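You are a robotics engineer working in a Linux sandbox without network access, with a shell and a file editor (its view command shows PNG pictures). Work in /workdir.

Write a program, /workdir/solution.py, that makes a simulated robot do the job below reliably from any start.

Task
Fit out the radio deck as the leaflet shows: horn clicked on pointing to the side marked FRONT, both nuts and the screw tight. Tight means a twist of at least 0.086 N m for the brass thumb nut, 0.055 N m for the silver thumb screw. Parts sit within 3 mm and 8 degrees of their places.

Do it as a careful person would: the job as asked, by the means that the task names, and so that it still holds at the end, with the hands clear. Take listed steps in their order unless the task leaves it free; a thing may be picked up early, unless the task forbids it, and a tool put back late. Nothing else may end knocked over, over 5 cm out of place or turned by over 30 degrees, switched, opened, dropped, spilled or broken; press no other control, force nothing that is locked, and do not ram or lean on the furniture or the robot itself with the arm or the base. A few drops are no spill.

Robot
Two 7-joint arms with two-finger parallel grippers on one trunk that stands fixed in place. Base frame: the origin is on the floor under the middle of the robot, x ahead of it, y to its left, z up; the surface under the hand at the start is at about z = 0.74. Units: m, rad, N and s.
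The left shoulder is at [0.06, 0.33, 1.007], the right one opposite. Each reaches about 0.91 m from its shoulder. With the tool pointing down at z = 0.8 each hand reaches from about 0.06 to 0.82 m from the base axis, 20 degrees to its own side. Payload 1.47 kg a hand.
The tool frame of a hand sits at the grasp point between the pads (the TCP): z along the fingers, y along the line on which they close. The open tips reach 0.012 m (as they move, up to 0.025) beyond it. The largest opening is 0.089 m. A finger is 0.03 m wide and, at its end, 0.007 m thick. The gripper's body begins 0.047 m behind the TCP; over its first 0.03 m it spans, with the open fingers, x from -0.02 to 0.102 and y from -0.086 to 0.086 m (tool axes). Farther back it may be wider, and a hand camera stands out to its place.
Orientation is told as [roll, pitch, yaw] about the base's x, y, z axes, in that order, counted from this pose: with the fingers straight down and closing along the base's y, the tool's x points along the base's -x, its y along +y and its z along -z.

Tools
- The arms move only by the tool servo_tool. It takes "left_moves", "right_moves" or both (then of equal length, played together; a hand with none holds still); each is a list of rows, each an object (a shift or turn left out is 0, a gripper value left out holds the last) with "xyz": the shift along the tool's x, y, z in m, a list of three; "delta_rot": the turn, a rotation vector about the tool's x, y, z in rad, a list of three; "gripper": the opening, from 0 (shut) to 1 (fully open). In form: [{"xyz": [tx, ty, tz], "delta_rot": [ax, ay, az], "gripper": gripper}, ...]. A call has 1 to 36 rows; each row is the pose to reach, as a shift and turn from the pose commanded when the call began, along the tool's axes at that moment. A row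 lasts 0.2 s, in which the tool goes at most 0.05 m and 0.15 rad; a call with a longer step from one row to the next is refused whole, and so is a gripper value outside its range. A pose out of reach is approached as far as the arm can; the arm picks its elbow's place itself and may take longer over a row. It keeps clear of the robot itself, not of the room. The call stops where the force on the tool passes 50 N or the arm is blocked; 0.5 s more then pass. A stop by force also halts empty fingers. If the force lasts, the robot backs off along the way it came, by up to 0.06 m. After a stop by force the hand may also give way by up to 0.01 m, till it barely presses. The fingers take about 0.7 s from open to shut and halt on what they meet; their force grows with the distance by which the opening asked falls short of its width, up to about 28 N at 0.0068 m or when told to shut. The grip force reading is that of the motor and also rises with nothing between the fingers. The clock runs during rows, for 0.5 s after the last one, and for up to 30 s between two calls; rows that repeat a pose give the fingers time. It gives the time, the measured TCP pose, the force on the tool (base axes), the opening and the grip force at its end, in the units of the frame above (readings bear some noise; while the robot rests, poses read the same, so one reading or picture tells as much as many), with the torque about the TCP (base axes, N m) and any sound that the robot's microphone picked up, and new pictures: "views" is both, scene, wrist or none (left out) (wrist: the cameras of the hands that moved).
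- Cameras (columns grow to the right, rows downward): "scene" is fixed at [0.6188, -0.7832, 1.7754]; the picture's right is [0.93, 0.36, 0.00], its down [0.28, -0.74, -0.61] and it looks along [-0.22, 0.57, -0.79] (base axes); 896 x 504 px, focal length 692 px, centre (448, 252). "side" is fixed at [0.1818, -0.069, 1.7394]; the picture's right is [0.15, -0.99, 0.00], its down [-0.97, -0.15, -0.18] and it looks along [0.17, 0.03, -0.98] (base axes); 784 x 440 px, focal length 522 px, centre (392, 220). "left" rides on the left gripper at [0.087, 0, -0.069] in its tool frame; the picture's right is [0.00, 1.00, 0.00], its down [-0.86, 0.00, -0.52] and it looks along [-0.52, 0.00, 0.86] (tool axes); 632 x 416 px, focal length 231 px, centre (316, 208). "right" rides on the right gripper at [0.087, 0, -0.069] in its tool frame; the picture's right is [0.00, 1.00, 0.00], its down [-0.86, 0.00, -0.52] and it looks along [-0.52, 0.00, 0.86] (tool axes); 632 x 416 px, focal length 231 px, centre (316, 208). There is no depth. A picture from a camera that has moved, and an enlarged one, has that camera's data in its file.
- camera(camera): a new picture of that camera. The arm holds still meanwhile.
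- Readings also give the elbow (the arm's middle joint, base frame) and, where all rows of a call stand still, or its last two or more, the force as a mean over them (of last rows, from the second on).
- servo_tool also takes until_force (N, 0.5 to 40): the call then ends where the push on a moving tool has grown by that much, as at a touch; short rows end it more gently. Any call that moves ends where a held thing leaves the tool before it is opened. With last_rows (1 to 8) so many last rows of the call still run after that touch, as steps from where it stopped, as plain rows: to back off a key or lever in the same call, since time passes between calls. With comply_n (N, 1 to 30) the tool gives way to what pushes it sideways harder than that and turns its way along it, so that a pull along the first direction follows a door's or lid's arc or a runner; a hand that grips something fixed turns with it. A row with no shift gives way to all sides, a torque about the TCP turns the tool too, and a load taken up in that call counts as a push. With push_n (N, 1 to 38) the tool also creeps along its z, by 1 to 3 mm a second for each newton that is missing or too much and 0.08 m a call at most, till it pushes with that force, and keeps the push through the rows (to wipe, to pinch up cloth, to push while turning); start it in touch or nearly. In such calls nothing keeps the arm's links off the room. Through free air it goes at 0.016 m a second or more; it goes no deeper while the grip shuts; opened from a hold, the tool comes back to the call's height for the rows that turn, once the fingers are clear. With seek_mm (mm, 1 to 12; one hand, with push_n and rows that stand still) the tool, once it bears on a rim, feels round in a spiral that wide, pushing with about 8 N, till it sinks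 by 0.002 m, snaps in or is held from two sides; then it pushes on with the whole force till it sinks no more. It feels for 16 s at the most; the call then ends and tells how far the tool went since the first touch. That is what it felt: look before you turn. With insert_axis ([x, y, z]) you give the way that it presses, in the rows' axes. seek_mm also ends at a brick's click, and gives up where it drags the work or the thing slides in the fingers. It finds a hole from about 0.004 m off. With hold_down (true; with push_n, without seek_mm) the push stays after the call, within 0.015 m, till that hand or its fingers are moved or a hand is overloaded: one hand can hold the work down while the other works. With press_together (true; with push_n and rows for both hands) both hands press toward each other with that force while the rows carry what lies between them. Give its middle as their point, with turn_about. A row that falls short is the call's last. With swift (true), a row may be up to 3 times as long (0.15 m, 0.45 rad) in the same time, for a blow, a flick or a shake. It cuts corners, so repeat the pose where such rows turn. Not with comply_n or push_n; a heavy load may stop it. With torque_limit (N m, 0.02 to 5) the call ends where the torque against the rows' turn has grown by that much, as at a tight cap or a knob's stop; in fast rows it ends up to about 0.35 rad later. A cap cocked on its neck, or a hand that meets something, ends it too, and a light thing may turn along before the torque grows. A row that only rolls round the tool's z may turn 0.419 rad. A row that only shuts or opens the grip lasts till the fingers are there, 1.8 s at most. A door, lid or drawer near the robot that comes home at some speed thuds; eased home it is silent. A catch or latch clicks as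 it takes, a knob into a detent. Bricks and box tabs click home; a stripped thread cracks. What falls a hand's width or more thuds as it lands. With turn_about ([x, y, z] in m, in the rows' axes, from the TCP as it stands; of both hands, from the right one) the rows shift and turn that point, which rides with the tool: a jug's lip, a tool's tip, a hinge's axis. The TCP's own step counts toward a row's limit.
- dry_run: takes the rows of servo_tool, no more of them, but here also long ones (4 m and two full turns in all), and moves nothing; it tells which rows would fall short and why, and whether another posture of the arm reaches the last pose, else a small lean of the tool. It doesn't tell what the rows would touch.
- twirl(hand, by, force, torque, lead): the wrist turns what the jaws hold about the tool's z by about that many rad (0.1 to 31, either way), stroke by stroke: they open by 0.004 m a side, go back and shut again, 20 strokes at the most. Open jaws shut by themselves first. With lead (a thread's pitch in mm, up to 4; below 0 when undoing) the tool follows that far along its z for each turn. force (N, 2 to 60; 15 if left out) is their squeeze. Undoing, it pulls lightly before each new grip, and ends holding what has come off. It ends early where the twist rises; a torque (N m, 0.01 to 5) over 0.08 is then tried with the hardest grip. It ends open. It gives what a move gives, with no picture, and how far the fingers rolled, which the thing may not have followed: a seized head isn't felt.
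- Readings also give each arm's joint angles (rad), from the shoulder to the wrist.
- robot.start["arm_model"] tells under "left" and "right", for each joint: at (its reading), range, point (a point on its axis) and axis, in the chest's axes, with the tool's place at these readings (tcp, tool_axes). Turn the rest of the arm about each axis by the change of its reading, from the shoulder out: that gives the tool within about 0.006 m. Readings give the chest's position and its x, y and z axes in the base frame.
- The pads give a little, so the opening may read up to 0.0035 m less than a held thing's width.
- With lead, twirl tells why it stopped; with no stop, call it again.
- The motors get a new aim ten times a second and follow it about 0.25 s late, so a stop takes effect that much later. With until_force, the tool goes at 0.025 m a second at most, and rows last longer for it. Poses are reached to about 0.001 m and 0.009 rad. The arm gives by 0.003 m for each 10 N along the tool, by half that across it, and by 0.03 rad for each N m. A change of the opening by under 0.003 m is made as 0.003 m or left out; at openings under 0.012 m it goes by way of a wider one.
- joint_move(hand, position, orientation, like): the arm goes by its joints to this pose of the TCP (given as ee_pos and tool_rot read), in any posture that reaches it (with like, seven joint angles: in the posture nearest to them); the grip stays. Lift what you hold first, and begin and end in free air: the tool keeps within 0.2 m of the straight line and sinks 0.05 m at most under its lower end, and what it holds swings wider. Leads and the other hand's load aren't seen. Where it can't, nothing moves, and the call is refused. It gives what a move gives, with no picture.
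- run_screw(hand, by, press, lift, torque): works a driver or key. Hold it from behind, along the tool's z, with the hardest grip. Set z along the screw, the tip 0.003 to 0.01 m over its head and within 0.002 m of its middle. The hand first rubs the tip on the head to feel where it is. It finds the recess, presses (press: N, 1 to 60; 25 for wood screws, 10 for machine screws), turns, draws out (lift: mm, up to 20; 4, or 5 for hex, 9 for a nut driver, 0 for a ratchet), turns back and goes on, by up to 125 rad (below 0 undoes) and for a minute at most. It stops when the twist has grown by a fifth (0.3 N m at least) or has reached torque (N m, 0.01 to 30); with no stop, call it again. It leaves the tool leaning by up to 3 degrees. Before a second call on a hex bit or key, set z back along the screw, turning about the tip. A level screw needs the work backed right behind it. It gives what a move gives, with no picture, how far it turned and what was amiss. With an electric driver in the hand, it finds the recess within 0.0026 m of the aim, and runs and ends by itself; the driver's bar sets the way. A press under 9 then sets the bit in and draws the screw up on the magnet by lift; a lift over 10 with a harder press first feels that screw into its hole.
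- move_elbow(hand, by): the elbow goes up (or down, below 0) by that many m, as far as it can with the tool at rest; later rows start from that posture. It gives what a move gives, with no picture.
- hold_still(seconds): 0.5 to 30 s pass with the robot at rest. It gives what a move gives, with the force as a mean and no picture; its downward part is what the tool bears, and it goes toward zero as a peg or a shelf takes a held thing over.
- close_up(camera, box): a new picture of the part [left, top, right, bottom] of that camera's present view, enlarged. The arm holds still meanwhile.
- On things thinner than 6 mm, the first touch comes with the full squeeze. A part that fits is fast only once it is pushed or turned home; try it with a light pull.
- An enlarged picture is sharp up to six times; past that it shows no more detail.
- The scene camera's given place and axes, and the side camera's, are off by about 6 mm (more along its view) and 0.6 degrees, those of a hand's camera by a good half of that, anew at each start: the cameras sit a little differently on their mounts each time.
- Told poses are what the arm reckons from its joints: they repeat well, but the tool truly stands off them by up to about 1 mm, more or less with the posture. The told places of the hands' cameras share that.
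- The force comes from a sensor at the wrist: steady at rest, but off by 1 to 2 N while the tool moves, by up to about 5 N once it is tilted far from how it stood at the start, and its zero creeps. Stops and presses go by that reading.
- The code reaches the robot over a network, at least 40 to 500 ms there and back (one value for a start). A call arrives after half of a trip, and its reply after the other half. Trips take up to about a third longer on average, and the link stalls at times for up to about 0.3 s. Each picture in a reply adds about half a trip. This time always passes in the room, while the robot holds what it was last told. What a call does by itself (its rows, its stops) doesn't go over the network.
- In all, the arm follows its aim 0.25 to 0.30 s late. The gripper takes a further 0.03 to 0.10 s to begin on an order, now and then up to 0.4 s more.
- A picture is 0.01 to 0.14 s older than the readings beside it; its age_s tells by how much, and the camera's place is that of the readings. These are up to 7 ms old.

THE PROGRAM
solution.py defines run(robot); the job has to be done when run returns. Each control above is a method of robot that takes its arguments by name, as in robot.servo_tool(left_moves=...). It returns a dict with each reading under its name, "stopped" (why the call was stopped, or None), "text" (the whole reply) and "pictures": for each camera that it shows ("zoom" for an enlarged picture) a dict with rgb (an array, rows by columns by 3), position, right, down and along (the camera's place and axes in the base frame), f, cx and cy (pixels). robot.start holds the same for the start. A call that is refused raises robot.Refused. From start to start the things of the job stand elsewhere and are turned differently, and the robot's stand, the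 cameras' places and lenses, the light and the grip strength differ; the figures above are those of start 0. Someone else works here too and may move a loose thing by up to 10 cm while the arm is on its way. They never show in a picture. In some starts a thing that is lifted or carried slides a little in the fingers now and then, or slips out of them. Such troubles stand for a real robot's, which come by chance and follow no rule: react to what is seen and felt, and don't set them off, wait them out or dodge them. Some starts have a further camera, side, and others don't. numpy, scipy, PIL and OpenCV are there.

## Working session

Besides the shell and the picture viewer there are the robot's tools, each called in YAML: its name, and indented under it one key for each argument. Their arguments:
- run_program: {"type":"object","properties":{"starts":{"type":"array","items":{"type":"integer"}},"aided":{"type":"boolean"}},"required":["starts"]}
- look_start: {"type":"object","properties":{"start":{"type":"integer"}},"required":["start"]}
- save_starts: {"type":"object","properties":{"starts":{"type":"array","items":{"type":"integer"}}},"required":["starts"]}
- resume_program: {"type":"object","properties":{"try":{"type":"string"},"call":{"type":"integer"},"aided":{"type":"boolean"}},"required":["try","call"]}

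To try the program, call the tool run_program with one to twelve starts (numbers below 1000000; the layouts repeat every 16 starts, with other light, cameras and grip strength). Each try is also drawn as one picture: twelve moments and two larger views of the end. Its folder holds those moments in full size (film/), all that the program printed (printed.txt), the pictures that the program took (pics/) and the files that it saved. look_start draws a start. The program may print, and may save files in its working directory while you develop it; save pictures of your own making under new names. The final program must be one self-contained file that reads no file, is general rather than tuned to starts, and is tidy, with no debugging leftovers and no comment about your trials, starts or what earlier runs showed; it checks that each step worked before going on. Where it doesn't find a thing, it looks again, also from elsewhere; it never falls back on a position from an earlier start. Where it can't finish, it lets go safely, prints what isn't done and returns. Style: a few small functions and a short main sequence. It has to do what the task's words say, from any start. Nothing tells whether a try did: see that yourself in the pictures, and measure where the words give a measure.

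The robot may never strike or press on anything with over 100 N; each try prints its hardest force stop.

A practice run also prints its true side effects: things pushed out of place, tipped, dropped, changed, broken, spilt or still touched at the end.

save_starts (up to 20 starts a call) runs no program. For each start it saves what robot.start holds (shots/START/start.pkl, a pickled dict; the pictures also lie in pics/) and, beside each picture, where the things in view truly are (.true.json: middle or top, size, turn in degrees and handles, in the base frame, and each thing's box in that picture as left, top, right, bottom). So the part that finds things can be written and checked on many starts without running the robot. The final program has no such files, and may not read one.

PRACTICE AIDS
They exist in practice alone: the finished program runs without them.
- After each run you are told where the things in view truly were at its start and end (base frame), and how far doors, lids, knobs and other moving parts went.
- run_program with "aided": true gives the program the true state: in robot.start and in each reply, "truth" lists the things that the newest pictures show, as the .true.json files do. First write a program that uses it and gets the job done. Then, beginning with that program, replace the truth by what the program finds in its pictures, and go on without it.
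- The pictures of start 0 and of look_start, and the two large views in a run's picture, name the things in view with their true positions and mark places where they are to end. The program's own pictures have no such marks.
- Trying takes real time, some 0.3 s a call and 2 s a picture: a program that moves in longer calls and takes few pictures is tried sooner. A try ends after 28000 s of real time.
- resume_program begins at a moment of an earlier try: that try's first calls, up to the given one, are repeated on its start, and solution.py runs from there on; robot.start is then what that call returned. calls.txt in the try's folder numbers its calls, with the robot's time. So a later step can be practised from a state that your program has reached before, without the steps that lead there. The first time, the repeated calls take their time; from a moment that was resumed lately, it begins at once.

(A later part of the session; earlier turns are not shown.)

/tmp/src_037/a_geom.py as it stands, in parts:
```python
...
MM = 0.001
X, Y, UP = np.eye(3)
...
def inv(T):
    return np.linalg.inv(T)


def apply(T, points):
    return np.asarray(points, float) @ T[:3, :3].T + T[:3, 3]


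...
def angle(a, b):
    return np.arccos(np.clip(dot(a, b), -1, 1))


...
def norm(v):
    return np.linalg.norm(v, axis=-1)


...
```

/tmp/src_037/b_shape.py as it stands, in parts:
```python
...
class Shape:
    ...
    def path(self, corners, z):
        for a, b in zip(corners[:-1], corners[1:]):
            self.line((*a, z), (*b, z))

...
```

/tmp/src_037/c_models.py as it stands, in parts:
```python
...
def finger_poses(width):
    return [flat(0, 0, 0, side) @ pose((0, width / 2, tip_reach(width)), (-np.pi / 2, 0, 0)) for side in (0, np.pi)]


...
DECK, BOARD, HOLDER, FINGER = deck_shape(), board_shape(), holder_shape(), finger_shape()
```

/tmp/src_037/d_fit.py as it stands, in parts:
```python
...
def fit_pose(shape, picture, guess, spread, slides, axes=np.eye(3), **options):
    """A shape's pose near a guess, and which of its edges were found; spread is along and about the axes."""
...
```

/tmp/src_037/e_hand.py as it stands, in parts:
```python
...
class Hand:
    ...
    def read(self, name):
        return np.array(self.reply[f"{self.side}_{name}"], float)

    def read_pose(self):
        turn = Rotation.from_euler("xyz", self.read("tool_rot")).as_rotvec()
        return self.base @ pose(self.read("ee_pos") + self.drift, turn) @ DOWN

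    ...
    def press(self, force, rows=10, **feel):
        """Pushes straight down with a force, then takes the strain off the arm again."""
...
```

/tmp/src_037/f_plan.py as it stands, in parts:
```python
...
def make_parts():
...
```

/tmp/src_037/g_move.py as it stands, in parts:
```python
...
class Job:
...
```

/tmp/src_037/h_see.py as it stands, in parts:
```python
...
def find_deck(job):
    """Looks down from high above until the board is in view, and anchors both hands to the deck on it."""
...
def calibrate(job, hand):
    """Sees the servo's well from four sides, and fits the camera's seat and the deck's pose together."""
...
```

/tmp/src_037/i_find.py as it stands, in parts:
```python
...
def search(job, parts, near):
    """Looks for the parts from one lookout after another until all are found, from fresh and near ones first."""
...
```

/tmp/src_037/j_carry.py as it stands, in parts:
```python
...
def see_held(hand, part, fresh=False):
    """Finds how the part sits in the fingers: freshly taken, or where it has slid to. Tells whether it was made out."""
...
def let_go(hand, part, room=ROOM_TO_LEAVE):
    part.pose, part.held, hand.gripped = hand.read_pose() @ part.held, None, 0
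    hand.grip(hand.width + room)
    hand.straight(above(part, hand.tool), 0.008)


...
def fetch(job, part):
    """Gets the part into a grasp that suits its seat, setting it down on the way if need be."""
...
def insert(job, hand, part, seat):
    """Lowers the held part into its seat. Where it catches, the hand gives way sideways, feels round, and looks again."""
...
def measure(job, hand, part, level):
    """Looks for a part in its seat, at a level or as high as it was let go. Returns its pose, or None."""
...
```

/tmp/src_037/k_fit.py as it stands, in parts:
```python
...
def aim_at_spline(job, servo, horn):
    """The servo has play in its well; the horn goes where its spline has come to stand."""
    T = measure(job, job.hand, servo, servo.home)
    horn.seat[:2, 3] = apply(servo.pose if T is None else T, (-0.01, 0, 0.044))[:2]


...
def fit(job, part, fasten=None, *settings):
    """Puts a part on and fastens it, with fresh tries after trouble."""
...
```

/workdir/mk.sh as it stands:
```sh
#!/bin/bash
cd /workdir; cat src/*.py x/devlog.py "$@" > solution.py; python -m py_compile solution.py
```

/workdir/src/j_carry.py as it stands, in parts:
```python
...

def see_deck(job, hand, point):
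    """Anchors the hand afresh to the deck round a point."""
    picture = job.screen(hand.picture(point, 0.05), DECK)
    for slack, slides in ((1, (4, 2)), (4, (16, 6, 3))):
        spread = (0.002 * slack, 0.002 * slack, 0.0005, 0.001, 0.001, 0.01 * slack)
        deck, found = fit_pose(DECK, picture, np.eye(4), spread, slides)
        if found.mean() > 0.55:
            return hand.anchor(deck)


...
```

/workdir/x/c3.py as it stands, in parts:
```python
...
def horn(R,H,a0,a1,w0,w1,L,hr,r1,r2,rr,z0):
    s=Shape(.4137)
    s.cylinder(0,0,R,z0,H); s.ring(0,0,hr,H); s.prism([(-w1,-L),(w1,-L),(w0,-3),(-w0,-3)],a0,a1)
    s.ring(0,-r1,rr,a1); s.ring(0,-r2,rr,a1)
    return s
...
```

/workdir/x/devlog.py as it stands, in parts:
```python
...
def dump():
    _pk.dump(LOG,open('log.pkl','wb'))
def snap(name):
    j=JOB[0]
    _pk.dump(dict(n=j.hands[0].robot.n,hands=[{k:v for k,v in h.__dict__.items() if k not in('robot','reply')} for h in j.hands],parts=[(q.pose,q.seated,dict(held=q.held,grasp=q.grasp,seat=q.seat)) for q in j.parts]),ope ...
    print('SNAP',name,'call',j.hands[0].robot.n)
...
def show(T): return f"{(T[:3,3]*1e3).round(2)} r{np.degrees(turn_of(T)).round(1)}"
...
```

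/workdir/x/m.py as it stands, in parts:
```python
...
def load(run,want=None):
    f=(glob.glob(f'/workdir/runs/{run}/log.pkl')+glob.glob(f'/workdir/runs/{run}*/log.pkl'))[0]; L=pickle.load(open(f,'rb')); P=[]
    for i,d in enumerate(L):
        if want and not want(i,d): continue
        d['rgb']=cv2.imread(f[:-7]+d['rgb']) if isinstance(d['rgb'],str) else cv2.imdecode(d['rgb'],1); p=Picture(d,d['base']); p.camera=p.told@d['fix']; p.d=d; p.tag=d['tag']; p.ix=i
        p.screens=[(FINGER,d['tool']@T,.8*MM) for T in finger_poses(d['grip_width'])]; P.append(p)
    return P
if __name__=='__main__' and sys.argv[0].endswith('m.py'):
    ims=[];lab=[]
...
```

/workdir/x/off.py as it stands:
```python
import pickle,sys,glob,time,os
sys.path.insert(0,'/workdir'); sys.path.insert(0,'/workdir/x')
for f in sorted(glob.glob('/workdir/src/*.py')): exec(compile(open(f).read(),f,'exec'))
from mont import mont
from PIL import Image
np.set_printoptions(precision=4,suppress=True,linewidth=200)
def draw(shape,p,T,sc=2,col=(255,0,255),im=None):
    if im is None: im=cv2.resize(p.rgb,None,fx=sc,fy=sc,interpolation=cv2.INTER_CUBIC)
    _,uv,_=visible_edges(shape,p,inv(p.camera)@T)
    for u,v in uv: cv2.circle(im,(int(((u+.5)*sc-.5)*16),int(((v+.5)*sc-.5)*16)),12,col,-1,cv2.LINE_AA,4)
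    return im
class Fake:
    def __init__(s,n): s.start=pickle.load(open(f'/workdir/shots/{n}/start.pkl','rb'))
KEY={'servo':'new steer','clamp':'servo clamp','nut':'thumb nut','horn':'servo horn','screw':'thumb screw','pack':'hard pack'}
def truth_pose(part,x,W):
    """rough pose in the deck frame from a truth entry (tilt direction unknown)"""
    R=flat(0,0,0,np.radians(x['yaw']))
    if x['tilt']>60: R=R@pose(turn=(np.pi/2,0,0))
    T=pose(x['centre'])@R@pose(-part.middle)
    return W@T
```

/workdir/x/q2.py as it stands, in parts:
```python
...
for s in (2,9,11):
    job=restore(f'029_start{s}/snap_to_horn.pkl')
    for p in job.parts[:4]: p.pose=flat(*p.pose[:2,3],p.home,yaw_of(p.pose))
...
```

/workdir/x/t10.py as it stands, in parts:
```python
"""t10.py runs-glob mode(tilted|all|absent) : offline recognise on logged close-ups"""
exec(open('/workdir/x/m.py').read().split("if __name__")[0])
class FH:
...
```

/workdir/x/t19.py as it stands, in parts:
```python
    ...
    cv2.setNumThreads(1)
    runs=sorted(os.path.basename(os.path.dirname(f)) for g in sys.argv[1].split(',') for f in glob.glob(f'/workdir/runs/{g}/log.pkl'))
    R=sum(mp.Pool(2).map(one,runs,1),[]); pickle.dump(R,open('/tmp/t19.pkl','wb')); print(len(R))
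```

```bash
cd /workdir && cat > x/r4.py <<'E'
def run(robot):
    import traceback
    out=_sys.stdout; _sys.stdout=open('full.txt','w',buffering=1); res=[]
    try:
        job=Job(robot); servo,clamp,_,_,horn,screw,pack=job.parts
        find_deck(job)
        for hand in job.hands: calibrate(job,hand)
        search(job,job.parts,job.hand.tool[:3,3]); fit(job,servo); aim_at_spline(job,servo,horn); snap('to_horn')
        hand,seat=fetch(job,horn); insert(job,hand,horn,seat); snap('in_horn')
        res.append('lean %.0f'%np.degrees(angle(hand.tool[:3,2],-UP)))
        for f in (5,12,20,26,32):
            t=hand.press(f,comply_n=1); res.append(f"{f}:{(hand.read_pose()@horn.held)[2,3]*1e3:.1f}"+('snap' if 'snap' in t else ''))
            if 'snap' in t: break
        see_held(hand,horn); res.append(show(horn.pose)); let_go(hand,horn); measure(job,hand,horn,horn.home)
    except Exception: traceback.print_exc(file=_sys.stdout); res.append('EXC')
    finally:
        _sys.stdout.close(); _sys.stdout=out; dump(); print(' '.join(res))
E
./mk.sh x/r4.py
python - <<'E'
import pickle,numpy as np,collections
R=pickle.load(open('/tmp/t19.pkl','rb'))
G=collections.defaultdict(list)
for r in R: G[r[0],r[1],r[2],r[3]].append(r[4:])
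print(len(G))
for k,v in G.items():
    for ok in (True,False):
        c=[x for x in v if x[0]==ok]
        if not c: continue
        b=max(c,key=lambda x:x[1]*min(1,x[6]+.5*max(0,x[2]-.4)))
        old=max(x[1]*x[6]*(x[2]>=.25) for x in c); new=b[1]*min(1,b[6]+.5*max(0,b[2]-.4))
        if (ok and old<.66) or (not ok and new>.6 and not any(x[0] for x in v)): print(k,'TRUE' if ok else 'false','share %.2f like %.2f odd %d slack %.1f gap %.1f n %d old %.2f new %.2f'%(b[1],b[2],b[3],b[4],b[5]*1e3,b[7],old,new))
E
```

```text
31
('030_start19', 27, 'screw', np.False_) false share 0.62 like 1.00 odd 0 slack 1.0 gap -21.1 n 228 old 0.43 new 0.61
('034_start24', 23, 'second nut', np.False_) false share 0.62 like 1.00 odd 1 slack 1.0 gap 0.3 n 126 old 0.49 new 0.62
('034_start8', 25, 'second nut', np.False_) false share 0.60 like 1.00 odd 1 slack 1.0 gap -0.3 n 126 old 0.48 new 0.60
('037_start33', 156, 'screw', np.False_) false share 0.74 like 1.00 odd 1 slack 0.1 gap -11.1 n 103 old 0.52 new 0.66
('037_start33', 164, 'screw', np.False_) false share 0.77 like 1.00 odd 1 slack 1.0 gap -10.7 n 105 old 0.53 new 0.65
('037_start33', 170, 'screw', np.False_) false share 0.85 like 1.00 odd 1 slack 0.1 gap -11.3 n 59 old 0.58 new 0.76
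('037_start37', 45, 'servo', np.True_) TRUE share 0.83 like 0.21 odd 1 slack 1.0 gap -1.3 n 557 old 0.00 new 0.65
('037_start37', 47, 'servo', np.True_) TRUE share 0.70 like 0.88 odd 1 slack 1.0 gap -1.5 n 516 old 0.56 new 0.70
('037_start37', 50, 'servo', np.True_) TRUE share 0.78 like 0.61 odd 1 slack 1.0 gap -2.0 n 625 old 0.62 new 0.70
('037_start37', 54, 'servo', np.True_) TRUE share 0.80 like 0.58 odd 1 slack 1.0 gap -2.5 n 616 old 0.62 new 0.69
('037_start37', 59, 'servo', np.True_) TRUE share 0.81 like 0.25 odd 1 slack 1.0 gap -0.8 n 571 old 0.00 new 0.64
('037_start37', 66, 'servo', np.True_) TRUE share 0.69 like 0.97 odd 1 slack 1.0 gap -1.5 n 515 old 0.55 new 0.69
('037_start37', 68, 'servo', np.True_) TRUE share 0.76 like 0.66 odd 1 slack 1.0 gap -3.5 n 612 old 0.57 new 0.67
('037_start37', 72, 'servo', np.True_) TRUE share 0.79 like 0.62 odd 1 slack 1.0 gap -2.5 n 605 old 0.61 new 0.70
('037_start37', 76, 'servo', np.True_) TRUE share 0.73 like 0.85 odd 1 slack 1.0 gap -1.4 n 507 old 0.58 new 0.73
('037_start37', 82, 'servo', np.True_) TRUE share 0.80 like 0.32 odd 1 slack 1.0 gap -0.6 n 563 old 0.64 new 0.64
('037_start7', 119, 'horn', np.True_) false share 0.75 like 1.00 odd 1 slack 0.1 gap 0.1 n 121 old 0.63 new 0.75
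('037_start7', 120, 'horn', np.True_) false share 0.81 like 1.00 odd 1 slack 1.0 gap -40.8 n 128 old 0.54 new 0.68
('037_start7', 121, 'horn', np.True_) false share 0.79 like 1.00 odd 1 slack 0.1 gap 0.0 n 120 old 0.67 new 0.79
('037_start7', 122, 'horn', np.True_) false share 0.90 like 1.00 odd 1 slack 1.0 gap -44.6 n 143 old 0.49 new 0.76
('037_start7', 123, 'horn', np.True_) false share 0.63 like 0.67 odd 1 slack 0.1 gap 2.3 n 226 old 0.53 new 0.61
```

run_program:
  starts: [0,3,4,7,10,11]
  aided: true

```text
start 0: the program ran to its end; ended at 328 s after 176 calls; force stops 0; side effects: none; picture: runs/038_start0/film.png
truly, at the start (base frame, m): new steering servo middle [0.325, -0.147, 0.766], turned -177.0 degrees; blue servo clamp middle [0.505, 0.166, 0.76], turned -90.0 degrees; yellow hard pack middle [0.55, -0.174, 0.762], turned 82.0 degrees; brass thumb nut middle [0.415, 0.22, 0.754], turned -90.0 degrees; brass thumb nut middle [0.414, 0.149, 0.754], turned 91.0 degrees; red servo horn middle [0.511, 0.085, 0.754], turned -90.0 degrees; silver thumb screw middle [0.398, -0.248, 0.756], turned 48.0 degrees; radio deck middle [0.46, -0.05, 0.778], turned -90.0 degrees; green parts board middle [0.46, -0.05, 0.749], turned -90.0 degrees; yellow tool chest middle [0.455, 0.365, 0.764], turned -90.0 degrees; radio deck leaflet middle [0.697, -0.101, 0.873], turned -90.0 degrees; beige tent roll middle [0.362, 0.37, 0.761], turned -90.0 degrees; white cool box lid middle [0.535, 0.38, 0.757], turned -90.0 degrees; red fire extinguisher middle [0.46, 0.435, 0.774], turned -90.0 degrees; green jerry can middle [0.375, 0.448, 0.774], turned -90.0 degrees
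truly, at the end (base frame, m): new steering servo middle [0.46, -0.001, 0.788], turned -90.0 degrees; blue servo clamp middle [0.505, 0.166, 0.76], turned -90.0 degrees; yellow hard pack middle [0.55, -0.174, 0.762], turned 82.0 degrees; brass thumb nut middle [0.415, 0.22, 0.754], turned -90.0 degrees; brass thumb nut middle [0.414, 0.149, 0.754], turned 91.0 degrees; red servo horn middle [0.449, 0.009, 0.81], turned -91.0 degrees; silver thumb screw middle [0.398, -0.248, 0.756], turned 48.0 degrees; radio deck middle [0.46, -0.05, 0.778], turned -90.0 degrees; green parts board middle [0.46, -0.05, 0.749], turned -90.0 degrees; radio deck leaflet middle [0.697, -0.101, 0.873], turned -90.0 degrees; yellow tool chest middle [0.455, 0.365, 0.764], turned -90.0 degrees; beige tent roll middle [0.362, 0.37, 0.761], turned -90.0 degrees; white cool box lid middle [0.535, 0.38, 0.757], turned -90.0 degrees; red fire extinguisher middle [0.46, 0.435, 0.774], turned -90.0 degrees
lean 1 5:57.7 12:57.5 20:57.3snap [-58.63  -2.78  57.47] r[ 3.3 -0.6 -0.7]

start 3: the program ran to its end; ended at 345 s after 173 calls; force stops 0; side effects: sd horn is still touched; picture: runs/038_start3/film.png
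truly, at the start (base frame, m): new steering servo middle [0.506, -0.039, 0.772], turned -99.0 degrees; blue servo clamp middle [0.455, 0.166, 0.76], turned -90.0 degrees; yellow hard pack middle [0.271, -0.171, 0.759], turned -179.0 degrees; brass thumb nut middle [0.367, 0.195, 0.754], turned 96.0 degrees; brass thumb nut middle [0.365, 0.165, 0.754], turned -90.0 degrees; red servo horn middle [0.461, 0.085, 0.754], turned -90.0 degrees; silver thumb screw middle [0.352, -0.172, 0.756], turned 151.0 degrees; radio deck leaflet middle [0.635, -0.049, 0.873], turned -89.0 degrees; radio deck middle [0.41, -0.05, 0.778], turned -90.0 degrees; green parts board middle [0.41, -0.05, 0.749], turned -90.0 degrees; yellow tool chest middle [0.405, 0.365, 0.764], turned -90.0 degrees; white cool box lid middle [0.485, 0.38, 0.757], turned -90.0 degrees
truly, at the end (base frame, m): new steering servo middle [0.41, -0.001, 0.788], turned -90.0 degrees; blue servo clamp middle [0.455, 0.166, 0.76], turned -90.0 degrees; yellow hard pack middle [0.271, -0.171, 0.759], turned -179.0 degrees; brass thumb nut middle [0.367, 0.195, 0.754], turned 96.0 degrees; brass thumb nut middle [0.365, 0.165, 0.754], turned -90.0 degrees; red servo horn middle [0.399, 0.009, 0.822], turned -88.0 degrees; silver thumb screw middle [0.352, -0.172, 0.756], turned 151.0 degrees; radio deck middle [0.41, -0.05, 0.778], turned -90.0 degrees; green parts board middle [0.41, -0.05, 0.749], turned -90.0 degrees; radio deck leaflet middle [0.635, -0.049, 0.873], turned -89.0 degrees; yellow tool chest middle [0.405, 0.365, 0.764], turned -90.0 degrees; beige tent roll middle [0.312, 0.37, 0.761], turned -90.0 degrees; white cool box lid middle [0.485, 0.38, 0.757], turned -90.0 degrees; red fire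 extinguisher middle [0.41, 0.435, 0.774], turned -90.0 degrees; green jerry can middle [0.325, 0.448, 0.774], turned -90.0 degrees
EXC

start 4: the program ran to its end; ended at 339 s after 204 calls; force stops 0; side effects: none; picture: runs/038_start4/film.png
truly, at the start (base frame, m): new steering servo middle [0.797, -0.071, 0.772], turned 39.0 degrees; blue servo clamp middle [0.755, 0.266, 0.76], turned -90.0 degrees; yellow hard pack middle [0.686, -0.217, 0.762], turned 0.0 degrees; brass thumb nut middle [0.665, 0.32, 0.754], turned -90.0 degrees; brass thumb nut middle [0.673, 0.21, 0.754], turned 0.0 degrees; red servo horn middle [0.761, 0.185, 0.754], turned -90.0 degrees; silver thumb screw middle [0.672, -0.121, 0.756], turned 114.0 degrees; red jerry can middle [0.625, 0.6, 0.774], turned -90.0 degrees; green jerry can middle [0.625, 0.548, 0.774], turned -90.0 degrees; beige tent roll middle [0.612, 0.47, 0.761], turned -90.0 degrees; white gas bottle middle [0.71, 0.598, 0.772], turned -90.0 degrees; roof rack middle [0.7, 0.771, 0.785], turned -90.0 degrees; red fire extinguisher middle [0.71, 0.535, 0.774], turned -90.0 degrees; beige parts board middle [0.7, 0.77, 0.749], turned -90.0 degrees; yellow tool chest middle [0.705, 0.465, 0.764], turned -90.0 degrees; blue cool box middle [0.785, 0.58, 0.765], turned -90.0 degrees
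truly, at the end (base frame, m): new steering servo middle [0.709, 0.099, 0.788], turned -90.0 degrees; blue servo clamp middle [0.755, 0.266, 0.76], turned -90.0 degrees; yellow hard pack middle [0.686, -0.217, 0.762], turned 0.0 degrees; brass thumb nut middle [0.665, 0.32, 0.754], turned -90.0 degrees; brass thumb nut middle [0.673, 0.21, 0.754], turned 0.0 degrees; red servo horn middle [0.698, 0.109, 0.811], turned -92.0 degrees; silver thumb screw middle [0.673, -0.12, 0.756], turned 25.0 degrees; radio deck middle [0.71, 0.05, 0.778], turned -90.0 degrees; green parts board middle [0.71, 0.05, 0.749], turned -90.0 degrees; radio deck leaflet middle [0.951, 0.083, 0.873], turned -90.0 degrees; yellow tool chest middle [0.705, 0.465, 0.764], turned -90.0 degrees; beige tent roll middle [0.612, 0.47, 0.761], turned -90.0 degrees; white cool box lid middle [0.785, 0.48, 0.757], turned -90.0 degrees; red fire extinguisher middle [0.71, 0.535, 0.774], turned -90.0 degrees; green jerry can middle [0.625, 0.548, 0.774], turned -90.0 degrees
lean 1 5:57.9 12:57.9 20:57.6 26:58.0 32:58.1 [-58.89  -3.47  58.22] r[-0.7 -2.1 -0.5]

start 7: the program ran to its end; ended at 303 s after 169 calls; force stops 0; side effects: none; picture: runs/038_start7/film.png
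truly, at the start (base frame, m): new steering servo middle [0.251, -0.126, 0.762], turned 131.0 degrees; blue servo clamp middle [0.455, 0.116, 0.76], turned -90.0 degrees; yellow hard pack middle [0.393, -0.395, 0.762], turned 150.0 degrees; brass thumb nut middle [0.365, 0.17, 0.754], turned -90.0 degrees; brass thumb nut middle [0.365, 0.115, 0.754], turned -90.0 degrees; red servo horn middle [0.461, 0.035, 0.754], turned -90.0 degrees; silver thumb screw middle [0.345, -0.245, 0.756], turned -169.0 degrees; radio deck leaflet middle [0.639, -0.102, 0.873], turned -90.0 degrees; radio deck middle [0.41, -0.1, 0.778], turned -90.0 degrees; green parts board middle [0.41, -0.1, 0.749], turned -90.0 degrees
truly, at the end (base frame, m): new steering servo middle [0.41, -0.051, 0.788], turned -90.0 degrees; blue servo clamp middle [0.455, 0.116, 0.76], turned -90.0 degrees; yellow hard pack middle [0.393, -0.395, 0.762], turned 150.0 degrees; brass thumb nut middle [0.365, 0.17, 0.754], turned -90.0 degrees; brass thumb nut middle [0.365, 0.115, 0.754], turned -90.0 degrees; red servo horn middle [0.401, -0.034, 0.811], turned -129.0 degrees; silver thumb screw middle [0.344, -0.244, 0.756], turned 100.0 degrees; radio deck middle [0.41, -0.1, 0.778], turned -90.0 degrees; green parts board middle [0.41, -0.1, 0.749], turned -90.0 degrees; radio deck leaflet middle [0.639, -0.102, 0.873], turned -90.0 degrees; yellow tool chest middle [0.405, 0.315, 0.764], turned -90.0 degrees; beige tent roll middle [0.312, 0.32, 0.761], turned -90.0 degrees; white cool box lid middle [0.485, 0.33, 0.757], turned -90.0 degrees; red fire extinguisher middle [0.41, 0.385, 0.774], turned -90.0 degrees; green jerry can middle [0.325, 0.398, 0.774], turned -90.0 degrees
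lean 1 5:57.6 12:57.6 20:57.9 26:58.4 32:58.8 [-60.2   -3.93  58.83] r[-0.7  0.3 -0.1]

start 10: the program ran to its end; ended at 334 s after 172 calls; force stops 0; side effects: none; picture: runs/038_start10/film.png
truly, at the start (base frame, m): new steering servo middle [0.355, 0.208, 0.762], turned -77.0 degrees; blue servo clamp middle [0.555, 0.166, 0.76], turned -90.0 degrees; yellow hard pack middle [0.575, -0.353, 0.762], turned 158.0 degrees; brass thumb nut middle [0.476, 0.203, 0.754], turned -147.0 degrees; brass thumb nut middle [0.463, 0.123, 0.754], turned 114.0 degrees; red servo horn middle [0.541, 0.089, 0.754], turned -18.0 degrees; silver thumb screw middle [0.477, -0.175, 0.756], turned -17.0 degrees; radio deck middle [0.51, -0.05, 0.778], turned -90.0 degrees; green parts board middle [0.51, -0.05, 0.749], turned -90.0 degrees; beige tent roll middle [0.412, 0.37, 0.761], turned -90.0 degrees; yellow tool chest middle [0.505, 0.365, 0.764], turned -90.0 degrees; white cool box lid middle [0.585, 0.38, 0.757], turned -90.0 degrees; red fire extinguisher middle [0.51, 0.435, 0.774], turned -90.0 degrees; radio deck leaflet middle [0.745, -0.1, 0.873], turned -90.0 degrees; green jerry can middle [0.425, 0.448, 0.774], turned -90.0 degrees; red jerry can middle [0.425, 0.5, 0.774], turned -90.0 degrees
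truly, at the end (base frame, m): new steering servo middle [0.508, -0.003, 0.788], turned -89.0 degrees; blue servo clamp middle [0.555, 0.166, 0.76], turned -90.0 degrees; yellow hard pack middle [0.575, -0.354, 0.762], turned 158.0 degrees; brass thumb nut middle [0.476, 0.203, 0.754], turned -147.0 degrees; brass thumb nut middle [0.463, 0.123, 0.754], turned 114.0 degrees; red servo horn middle [0.497, 0.007, 0.81], turned -91.0 degrees; silver thumb screw middle [0.477, -0.175, 0.756], turned -17.0 degrees; radio deck middle [0.509, -0.05, 0.778], turned -89.0 degrees; green parts board middle [0.51, -0.05, 0.749], turned -90.0 degrees; radio deck leaflet middle [0.745, -0.1, 0.873], turned -90.0 degrees; red jerry can middle [0.425, 0.5, 0.774], turned -90.0 degrees; green jerry can middle [0.425, 0.448, 0.774], turned -90.0 degrees; beige tent roll middle [0.412, 0.37, 0.761], turned -90.0 degrees; white gas bottle middle [0.51, 0.498, 0.772], turned -90.0 degrees; red fire extinguisher middle [0.51, 0.435, 0.774], turned -90.0 degrees; yellow tool chest middle [0.505, 0.365, 0.764], turned -90.0 degrees
lean 0 5:57.7 12:58.1 20:58.0 26:57.8snap [-57.65  -2.01  57.31] r[ 2.9 -2.  -0.4]

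start 11: the program ran to its end; ended at 372 s after 192 calls; force stops 0; side effects: none; picture: runs/038_start11/film.png
truly, at the start (base frame, m): new steering servo middle [0.336, -0.257, 0.768], turned -155.0 degrees; blue servo clamp middle [0.505, 0.116, 0.76], turned -90.0 degrees; yellow hard pack middle [0.425, -0.39, 0.762], turned -6.0 degrees; brass thumb nut middle [0.413, 0.179, 0.754], turned 14.0 degrees; brass thumb nut middle [0.433, 0.118, 0.754], turned -18.0 degrees; red servo horn middle [0.508, 0.052, 0.754], turned -81.0 degrees; silver thumb screw middle [0.42, -0.265, 0.756], turned -126.0 degrees; radio deck leaflet middle [0.686, -0.094, 0.873], turned -90.0 degrees; radio deck middle [0.46, -0.1, 0.778], turned -90.0 degrees; green parts board middle [0.46, -0.1, 0.749], turned -90.0 degrees; yellow tool chest middle [0.455, 0.315, 0.764], turned -90.0 degrees; white cool box lid middle [0.535, 0.33, 0.757], turned -90.0 degrees
truly, at the end (base frame, m): new steering servo middle [0.459, -0.053, 0.788], turned -90.0 degrees; blue servo clamp middle [0.505, 0.116, 0.76], turned -90.0 degrees; yellow hard pack middle [0.425, -0.39, 0.762], turned -6.0 degrees; brass thumb nut middle [0.413, 0.179, 0.754], turned 14.0 degrees; brass thumb nut middle [0.433, 0.118, 0.754], turned -18.0 degrees; red servo horn middle [0.448, -0.043, 0.81], turned -89.0 degrees; silver thumb screw middle [0.42, -0.265, 0.756], turned -126.0 degrees; radio deck middle [0.46, -0.1, 0.778], turned -90.0 degrees; green parts board middle [0.46, -0.1, 0.749], turned -90.0 degrees; radio deck leaflet middle [0.686, -0.094, 0.873], turned -90.0 degrees; red jerry can middle [0.375, 0.45, 0.774], turned -90.0 degrees; green jerry can middle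 [0.375, 0.398, 0.774], turned -90.0 degrees; white gas bottle middle [0.46, 0.448, 0.772], turned -90.0 degrees; red fire extinguisher middle [0.46, 0.385, 0.774], turned -90.0 degrees; roof rack middle [0.45, 0.621, 0.785], turned -90.0 degrees; beige tent roll middle [0.362, 0.32, 0.761], turned -90.0 degrees
lean 0 5:57.7 12:57.3 20:57.7 26:57.9 32:57.5snap [-56.17  -5.56  56.76] r[ 5.8 -7.1  0.2]
```

```bash
cd /workdir && for s in 3 7 0 4; do echo == $s; sed -n '/SNAP to_horn/,$p' runs/038_start$s/full.txt | grep -v '^  File\|^    [a-z_]*(\|\^^\|^take\|^SNAP' | cut -c1-200 | tail -n +3 | head -22; done
```

```text
== 3
    until_force [137] t 257.0 part [-57.7  -0.1  60.4] F [-0.4  0.   0.2] T [ 0.01 -0.05  0.  ] w 0.014 stopped in row 3 (left hand): touch
    push_n,comply_n [138] t 259.8 part [-57.8   0.1  60.2] F [-1.2  0.   5.2] T [-0.05 -0.03 -0.01] w 0.014 
    push_n,seek_mm [140] t 278.3 part [-58.1  -0.8  59. ] F [ 1.6 -1.5  4.2] T [-0.05 -0.09  0.02] w 0.014 the left tool went since the first touch: [-0.0009, 0.0003, -0.0011]
    until_force [143] t 281.4 part [-58.9  -1.4  68.5] F [-0.3 -0.1 -0.1] T [ 0.01 -0.04 -0.01] w 0.014 
    until_force [152] t 288.1 part [-57.9   0.3  59.5] F [-0.4  0.   0.7] T [ 0.03 -0.06  0.  ] w 0.014 stopped in row 3 (left hand): touch
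    push_n,comply_n [153] t 290.8 part [-57.6   0.7  59.4] F [ 0.6 -0.4  3. ] T [-0.01 -0.09  0.02] w 0.014 
    push_n,seek_mm [155] t 309.3 part [-57.4   0.1  59.4] F [ 1.4 -0.4  3.8] T [-0.01 -0.09  0.01] w 0.014 the left tool went since the first touch: [-0.0002, -0.0009, 0.0]
    until_force [158] t 312.5 part [-58.3  -1.1  67.9] F [-0.2 -0.3 -0.1] T [ 0.04 -0.05 -0.01] w 0.014 
    until_force [167] t 320.3 part [-58.4  -0.   59.7] F [-0.6  0.1  0.6] T [ 0.04 -0.05  0.  ] w 0.014 stopped in row 3 (left hand): touch
    push_n,comply_n [168] t 323.0 part [-57.5   0.8  59.5] F [-0.2  0.4  4.8] T [ 0.01 -0.06  0.  ] w 0.014 
    push_n,seek_mm [170] t 341.3 part [-58.5  -0.3  59.3] F [-1.3 -0.8  6.4] T [-0.01 -0.01 -0.03] w 0.014 the left tool went since the first touch: [0.0, 0.0006, -0.0002]
    until_force [173] t 344.4 part [-59.7   0.4  68.8] F [-0.2 -0.1 -0.1] T [ 0.02 -0.05 -0.01] w 0.014 
Traceback (most recent call last):
<run_path>.Trouble: it does not go in
== 7
    until_force [151] t 276.3 part [-57.5   0.4  60.2] F [0.2 0.4 0.4] T [-0.03  0.02  0.01] w 0.014 stopped in row 3 (left hand): touch
    push_n,comply_n [152] t 279.0 part [-57.2   0.8  60.2] F [0.1 0.1 4.7] T [-0.06  0.07  0.01] w 0.014 
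    push_n,comply_n [155] t 282.9 part [-57.8   0.9  57.3] F [ 0.1 -0.1  4.6] T [0.   0.11 0.  ] w 0.014 
    push_n,comply_n [157] t 286.6 part [-58.1   0.6  57.4] F [ 0.1  0.8 11.8] T [0.   0.07 0.  ] w 0.014 
    push_n,comply_n [159] t 290.2 part [-58.2   0.4  57.2] F [-0.5  1.  21.2] T [-0.07  0.16 -0.01] w 0.014 
    push_n,comply_n [161] t 293.9 part [-58.4   0.   57.1] F [ 0.8 -0.4 25.5] T [-0.1   0.06  0.01] w 0.014 
    push_n,comply_n [163] t 297.6 part [-58.6  -0.7  57.2] F [ 0.4 -1.  30.6] T [-0.15  0.02  0.  ] w 0.014 
measure [169] horn est [-58.67   0.11  57.64] r[ 8.6 -0.3  0.6] | true-est [-7.6  1.8  0.6] yaw -39 tilt 6 #56
== 0
    until_force [160] t 291.7 part [-57.3  -0.   60.5] F [ 0.1 -0.2  0.2] T [ 0.03  0.   -0.01] w 0.014 stopped in row 3 (left hand): touch
    push_n,comply_n [161] t 294.4 part [-56.8   0.6  60.4] F [0.5 0.  4.8] T [ 0.01 -0.02  0.  ] w 0.014 
    push_n,seek_mm [163] t 312.4 part [-58.6  -0.7  57.6] F [0.5 0.5 3.7] T [ 0.03 -0.01 -0.01] w 0.014 the left tool went since the first touch: [-0.0004, 0.0013, -0.0027]
    push_n,comply_n [166] t 316.2 part [-58.1  -1.   57.5] F [0.7 0.4 4.8] T [ 0.04 -0.04 -0.01] w 0.014 
    push_n,comply_n [168] t 319.9 part [-58.4  -1.1  57.3] F [-0.3 -0.2 12.8] T [ 0.02 -0.01  0.  ] w 0.014 
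   [170] ['heard: snap']
    push_n,comply_n [170] t 323.5 part [-58.2  -0.3  56.5] F [ 0.   1.  19.8] T [-0.1  -0.05 -0.02] w 0.014 heard: snap
measure [176] horn est [-58.72   0.07  56.65] r[-0.2 -0.  -1.1] | true-est [-0.3 -1.5 -1.6] yaw -1 tilt 0 #64
== 4
    until_force [157] t 282.3 part [-136.6  -70.3   -0.9] F [ 0.5 -1.9  0.3] T [0.31 0.06 0.01] w 0.014 stopped in row 8 (left hand): touch
    until_force [165] t 293.8 tool [-134.8  -71.2   27.3] F [ 0.2 -1.   0.1] T [0.18 0.01 0.  ] w 0.0241 
    until_force [167] t 297.3 part [-137.5  -71.5   24.5] F [ 0.2 -0.8 -0.1] T [0.15 0.04 0.  ] w 0.014 
    until_force [186] t 312.5 part [-57.9   0.   59.7] F [ 0.1 -0.5  0.7] T [0.11 0.02 0.  ] w 0.014 stopped in row 3 (left hand): touch
    push_n,comply_n [187] t 315.1 part [-57.8   0.3  59.6] F [ 0.4 -0.5  4.5] T [0.1  0.03 0.  ] w 0.014 
    push_n,comply_n [190] t 319.0 part [-57.5   0.8  57.9] F [ 0.3 -0.4  4.7] T [0.07 0.03 0.  ] w 0.014 
    push_n,comply_n [192] t 322.6 part [-57.4   0.9  57.7] F [-0.2  0.3 11.7] T [ 0.02  0.04 -0.01] w 0.014 
    push_n,comply_n [194] t 326.3 part [-57.7   0.   57.6] F [-0.3 -1.  19.8] T [-0.06  0.02  0.  ] w 0.014 
    push_n,comply_n [196] t 330.0 part [-57.8  -0.5  57.2] F [-0.6 -0.2 26.1] T [-0.11 -0.01  0.  ] w 0.014 
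    push_n,comply_n [198] t 333.6 part [-58.2  -0.9  57.2] F [ 1.4 -0.5 31.9] T [-0.13 -0.03 -0.01] w 0.014 
measure [204] horn est [-58.68   0.35  58.41] r[ 9.3 -0.  -2.5] | true-est [ 0.8 -1.5  1. ] yaw -2 tilt 6 #63
```

```bash
cd /workdir && cat > x/t20.py <<'E'
"""t20.py runs : spline estimates"""
exec(open('/workdir/x/m.py').read().split("if __name__")[0])
import re
def one(run):
    f=f'/workdir/runs/{run}/'
    if not os.path.exists(f+'snap_to_horn.pkl'): return ''
    s=pickle.load(open(f+'snap_to_horn.pkl','rb')); aim=s['parts'][4][2]['seat'][:2,3]*1e3; sv=s['parts'][0][0]
    txt=open(f+'full.txt').read(); txt=txt[txt.index('SNAP to_horn'):]
    m=re.search(r'heard: snap\nmeasure \[(\d+)\] horn est \[ *(\S+) +(\S+)',txt)
    end=int(m.group(1)) if m else 9999; fin=np.array([float(m.group(2)),float(m.group(3))]) if m else np.full(2,np.nan)
    parts=make_parts(); o=[]
    for p in load(run,lambda i,d:d['tag']=='see_deck' and s['n']<d['call']<end):
        H=p.d['parts'][4][1]
        if not 0.0615<H[2,3]<0.075 or norm(H[:2,3]-aim*MM)>.004: continue
        deck=[T for n,T,sh in p.d['fits'] if n=='deck'][-1]; p.camera=inv(deck)
        tool=p.camera@inv(p.d['mount']@p.d['fix']); H=tool@inv(p.d['tool'])@H
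        p.screens=[(FINGER,tool@T,.8*MM) for T in finger_poses(p.d['grip_width'])]+[(DECK,np.eye(4),-.2*MM),(parts[4].shape,H,.3*MM)]+[(q.shape,T,-.2*MM) for q,(n,T,_) in zip(parts[1:4],p.d['parts'][1:4])]
        T,found=fit_pose(parts[0].shape,p,sv,(.001,.001,.0002,.002,.002,.02),(2,))
        o.append(f"{(apply(T,(-.01,0,.044))[:2]*1e3-fin).round(1)}{found.mean():.2f}")
    return f"{run} fin{fin.round(1)} aim{(aim-fin).round(1)} first{(apply(sv,(-.01,0,.044))[:2]*1e3-fin).round(1)} live "+' '.join(o[:3])
if __name__=='__main__':
    import multiprocessing as mp
    cv2.setNumThreads(1)
    runs=sorted(os.path.basename(os.path.dirname(f)) for g in sys.argv[1].split(',') for f in glob.glob(f'/workdir/runs/{g}/log.pkl'))
    print('\n'.join(mp.Pool(2).map(one,runs,1)))
E
python x/t20.py '034_*,037_*,038_*'
```

```text
034_start11 fin[-57.9   0.2] aim[0.  0.1] first[ 0.4 -0.1] live [ 0.2 -1. ]0.75 [ 0.2 -1. ]0.74 [ 0.3 -1. ]0.74
034_start12 fin[-58.4   0.3] aim[0.4 0.3] first[0.5 0. ] live [-0.2  0. ]0.91 [-0.1 -0. ]0.94 [-0.4  0.8]0.89
034_start14 fin[-58.    0.1] aim[0.5 0.3] first[-0.6 -0.3] live [-0.2  0.3]0.80 [-0.3  0.3]0.73
034_start15 fin[-58.3   0.2] aim[-0.7 -0.1] first[0.8 0.2] live [ 0.1 -0.1]0.62 [ 0.1 -0. ]0.64 [ 0.1 -1.1]0.72
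034_start19 fin[-58.2   0.3] aim[0.4 0.5] first[ 1.4 -0.8] live [-0.1 -0.8]0.79 [-0.1 -1.1]0.85
034_start20 fin[-58.5   0.1] aim[-0.3 -0.2] first[1.2 0.4] live [ 0.1 -1.3]0.72 [ 0.1 -1.4]0.72 [ 0.1 -1.3]0.74
034_start23 fin[-58.2   0.3] aim[-0.5  0.3] first[0.  0.1] live [ 0.2 -1.3]0.67 [ 0.3 -1.5]0.74 [ 0.2 -1.2]0.79
034_start24 fin[-57.8   0.4] aim[0.2 0.3] first[ 0.1 -0.5] live [ 0.1 -0.9]0.78 [ 0.2 -1.4]0.81 [ 0.3 -1.3]0.86
034_start25 fin[-58.6   0.4] aim[-0.2 -0.1] first[0.7 0.2] live [ 0.2 -1.1]0.78 [ 0.2 -1.2]0.81
034_start4 fin[-57.8   0.8] aim[-0.4 -0.3] first[-0.1 -0.8] live [ 0.  -1.3]0.71 [ 0.1 -1.4]0.76 [-0.8 -1.3]0.70
034_start7 fin[-58.3   0.3] aim[0.3 0.2] first[ 0.2 -0.5] live [-0.3 -0.3]0.81 [-0.3 -0.6]0.77 [-0.1 -0.9]0.75
034_start8 fin[-57.8   0.4] aim[0.  0.2] first[ 0.1 -0.3] live [ 0.1 -0.8]0.83 [-0. -1.]0.81 [ 0.3 -0.9]0.83
037_start27 fin[-57.9   0.6] aim[0.1 0.2] first[-0.  -0.3] live [ 0.3 -1.2]0.78 [ 0.1 -1.1]0.78 [ 0.2 -1.1]0.81
037_start28 fin[-57.7   0.1] aim[0.1 0.2] first[-0.2  0.4] live [-0.4  0.3]0.83 [-0.4  0.4]0.83 [-0.5  0.3]0.85
037_start29 fin[-58.2  -0.2] aim[0.2 0.2] first[0.4 0.7] live [ 0.2 -0. ]0.76 [ 0.2 -0.1]0.80 [ 0.6 -1. ]0.77
037_start30 fin[-58.3  -0.1] aim[0.5 0.5] first[0.9 0.8] live [-0.4  0.6]0.90 [-0.5  0.5]0.85 [-0.6  1.4]0.78
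037_start31 fin[-57.8  -0.5] aim[-0.1  0.1] first[1.  0.6] live [ 0.1 -1.1]0.80 [ 0.1 -0.9]0.80 [ 0.1 -0.9]0.81
037_start32 fin[-57.9   0.5] aim[-0.4 -0.2] first[-1.  -0.6] live [-0.1 -1.1]0.77 [-0.1 -1.6]0.70 [-0.1 -1.5]0.68
037_start33 fin[-58.6   0.5] aim[0.9 0.1] first[ 0.9 -0.6] live [ 0.3 -1.1]0.73 [ 0.4 -1.1]0.73 [ 0.3 -1.1]0.73
037_start34 fin[nan nan] aim[nan nan] first[nan nan] live [nan nan]0.76 [nan nan]0.80 [nan nan]0.76
037_start35 fin[-58.3   0.2] aim[0.6 0.4] first[ 1.2 -0. ] live [ 0.3 -0.9]0.80 [ 0.2 -1.2]0.80 [ 0.2 -1.2]0.75
037_start36 fin[-58.1   0.7] aim[ 0.3 -0.2] first[ 0.6 -0.4] live [ 0.2 -1.3]0.87 [ 0.2 -1.5]0.84 [ 0.2 -1.2]0.85

037_start7 fin[-58.6   0. ] aim[1.1 0.1] first[ 0.1 -0.1] live [ 0.6 -1.3]0.69 [ 0.6 -1.4]0.77 [ 0.7 -1.2]0.70
038_start0 fin[-58.7   0.1] aim[ 0.9 -0.2] first[ 1.2 -0.4] live [ 0.6 -0.4]0.72 [ 0.5 -0.4]0.73 [ 0.5 -0.4]0.77
038_start10 fin[-57.4   0.2] aim[-0.1  0.2] first[-0.7  0.1] live [-0.2 -0.1]0.69 [-0.1 -0.2]0.69
038_start11 fin[-57.6   0.1] aim[0.3 0.3] first[0.4 0. ] live [0.1 0.2]0.73 [0.2 0.2]0.73 [0.1 0.2]0.72
038_start3 fin[nan nan] aim[nan nan] first[nan nan] live [nan nan]0.70 [nan nan]0.78 [nan nan]0.79
038_start4 fin[nan nan] aim[nan nan] first[nan nan] live [nan nan]0.69 [nan nan]0.71 [nan nan]0.71
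038_start7 fin[nan nan] aim[nan nan] first[nan nan] live [nan nan]0.67 [nan nan]0.71 [nan nan]0.66
```

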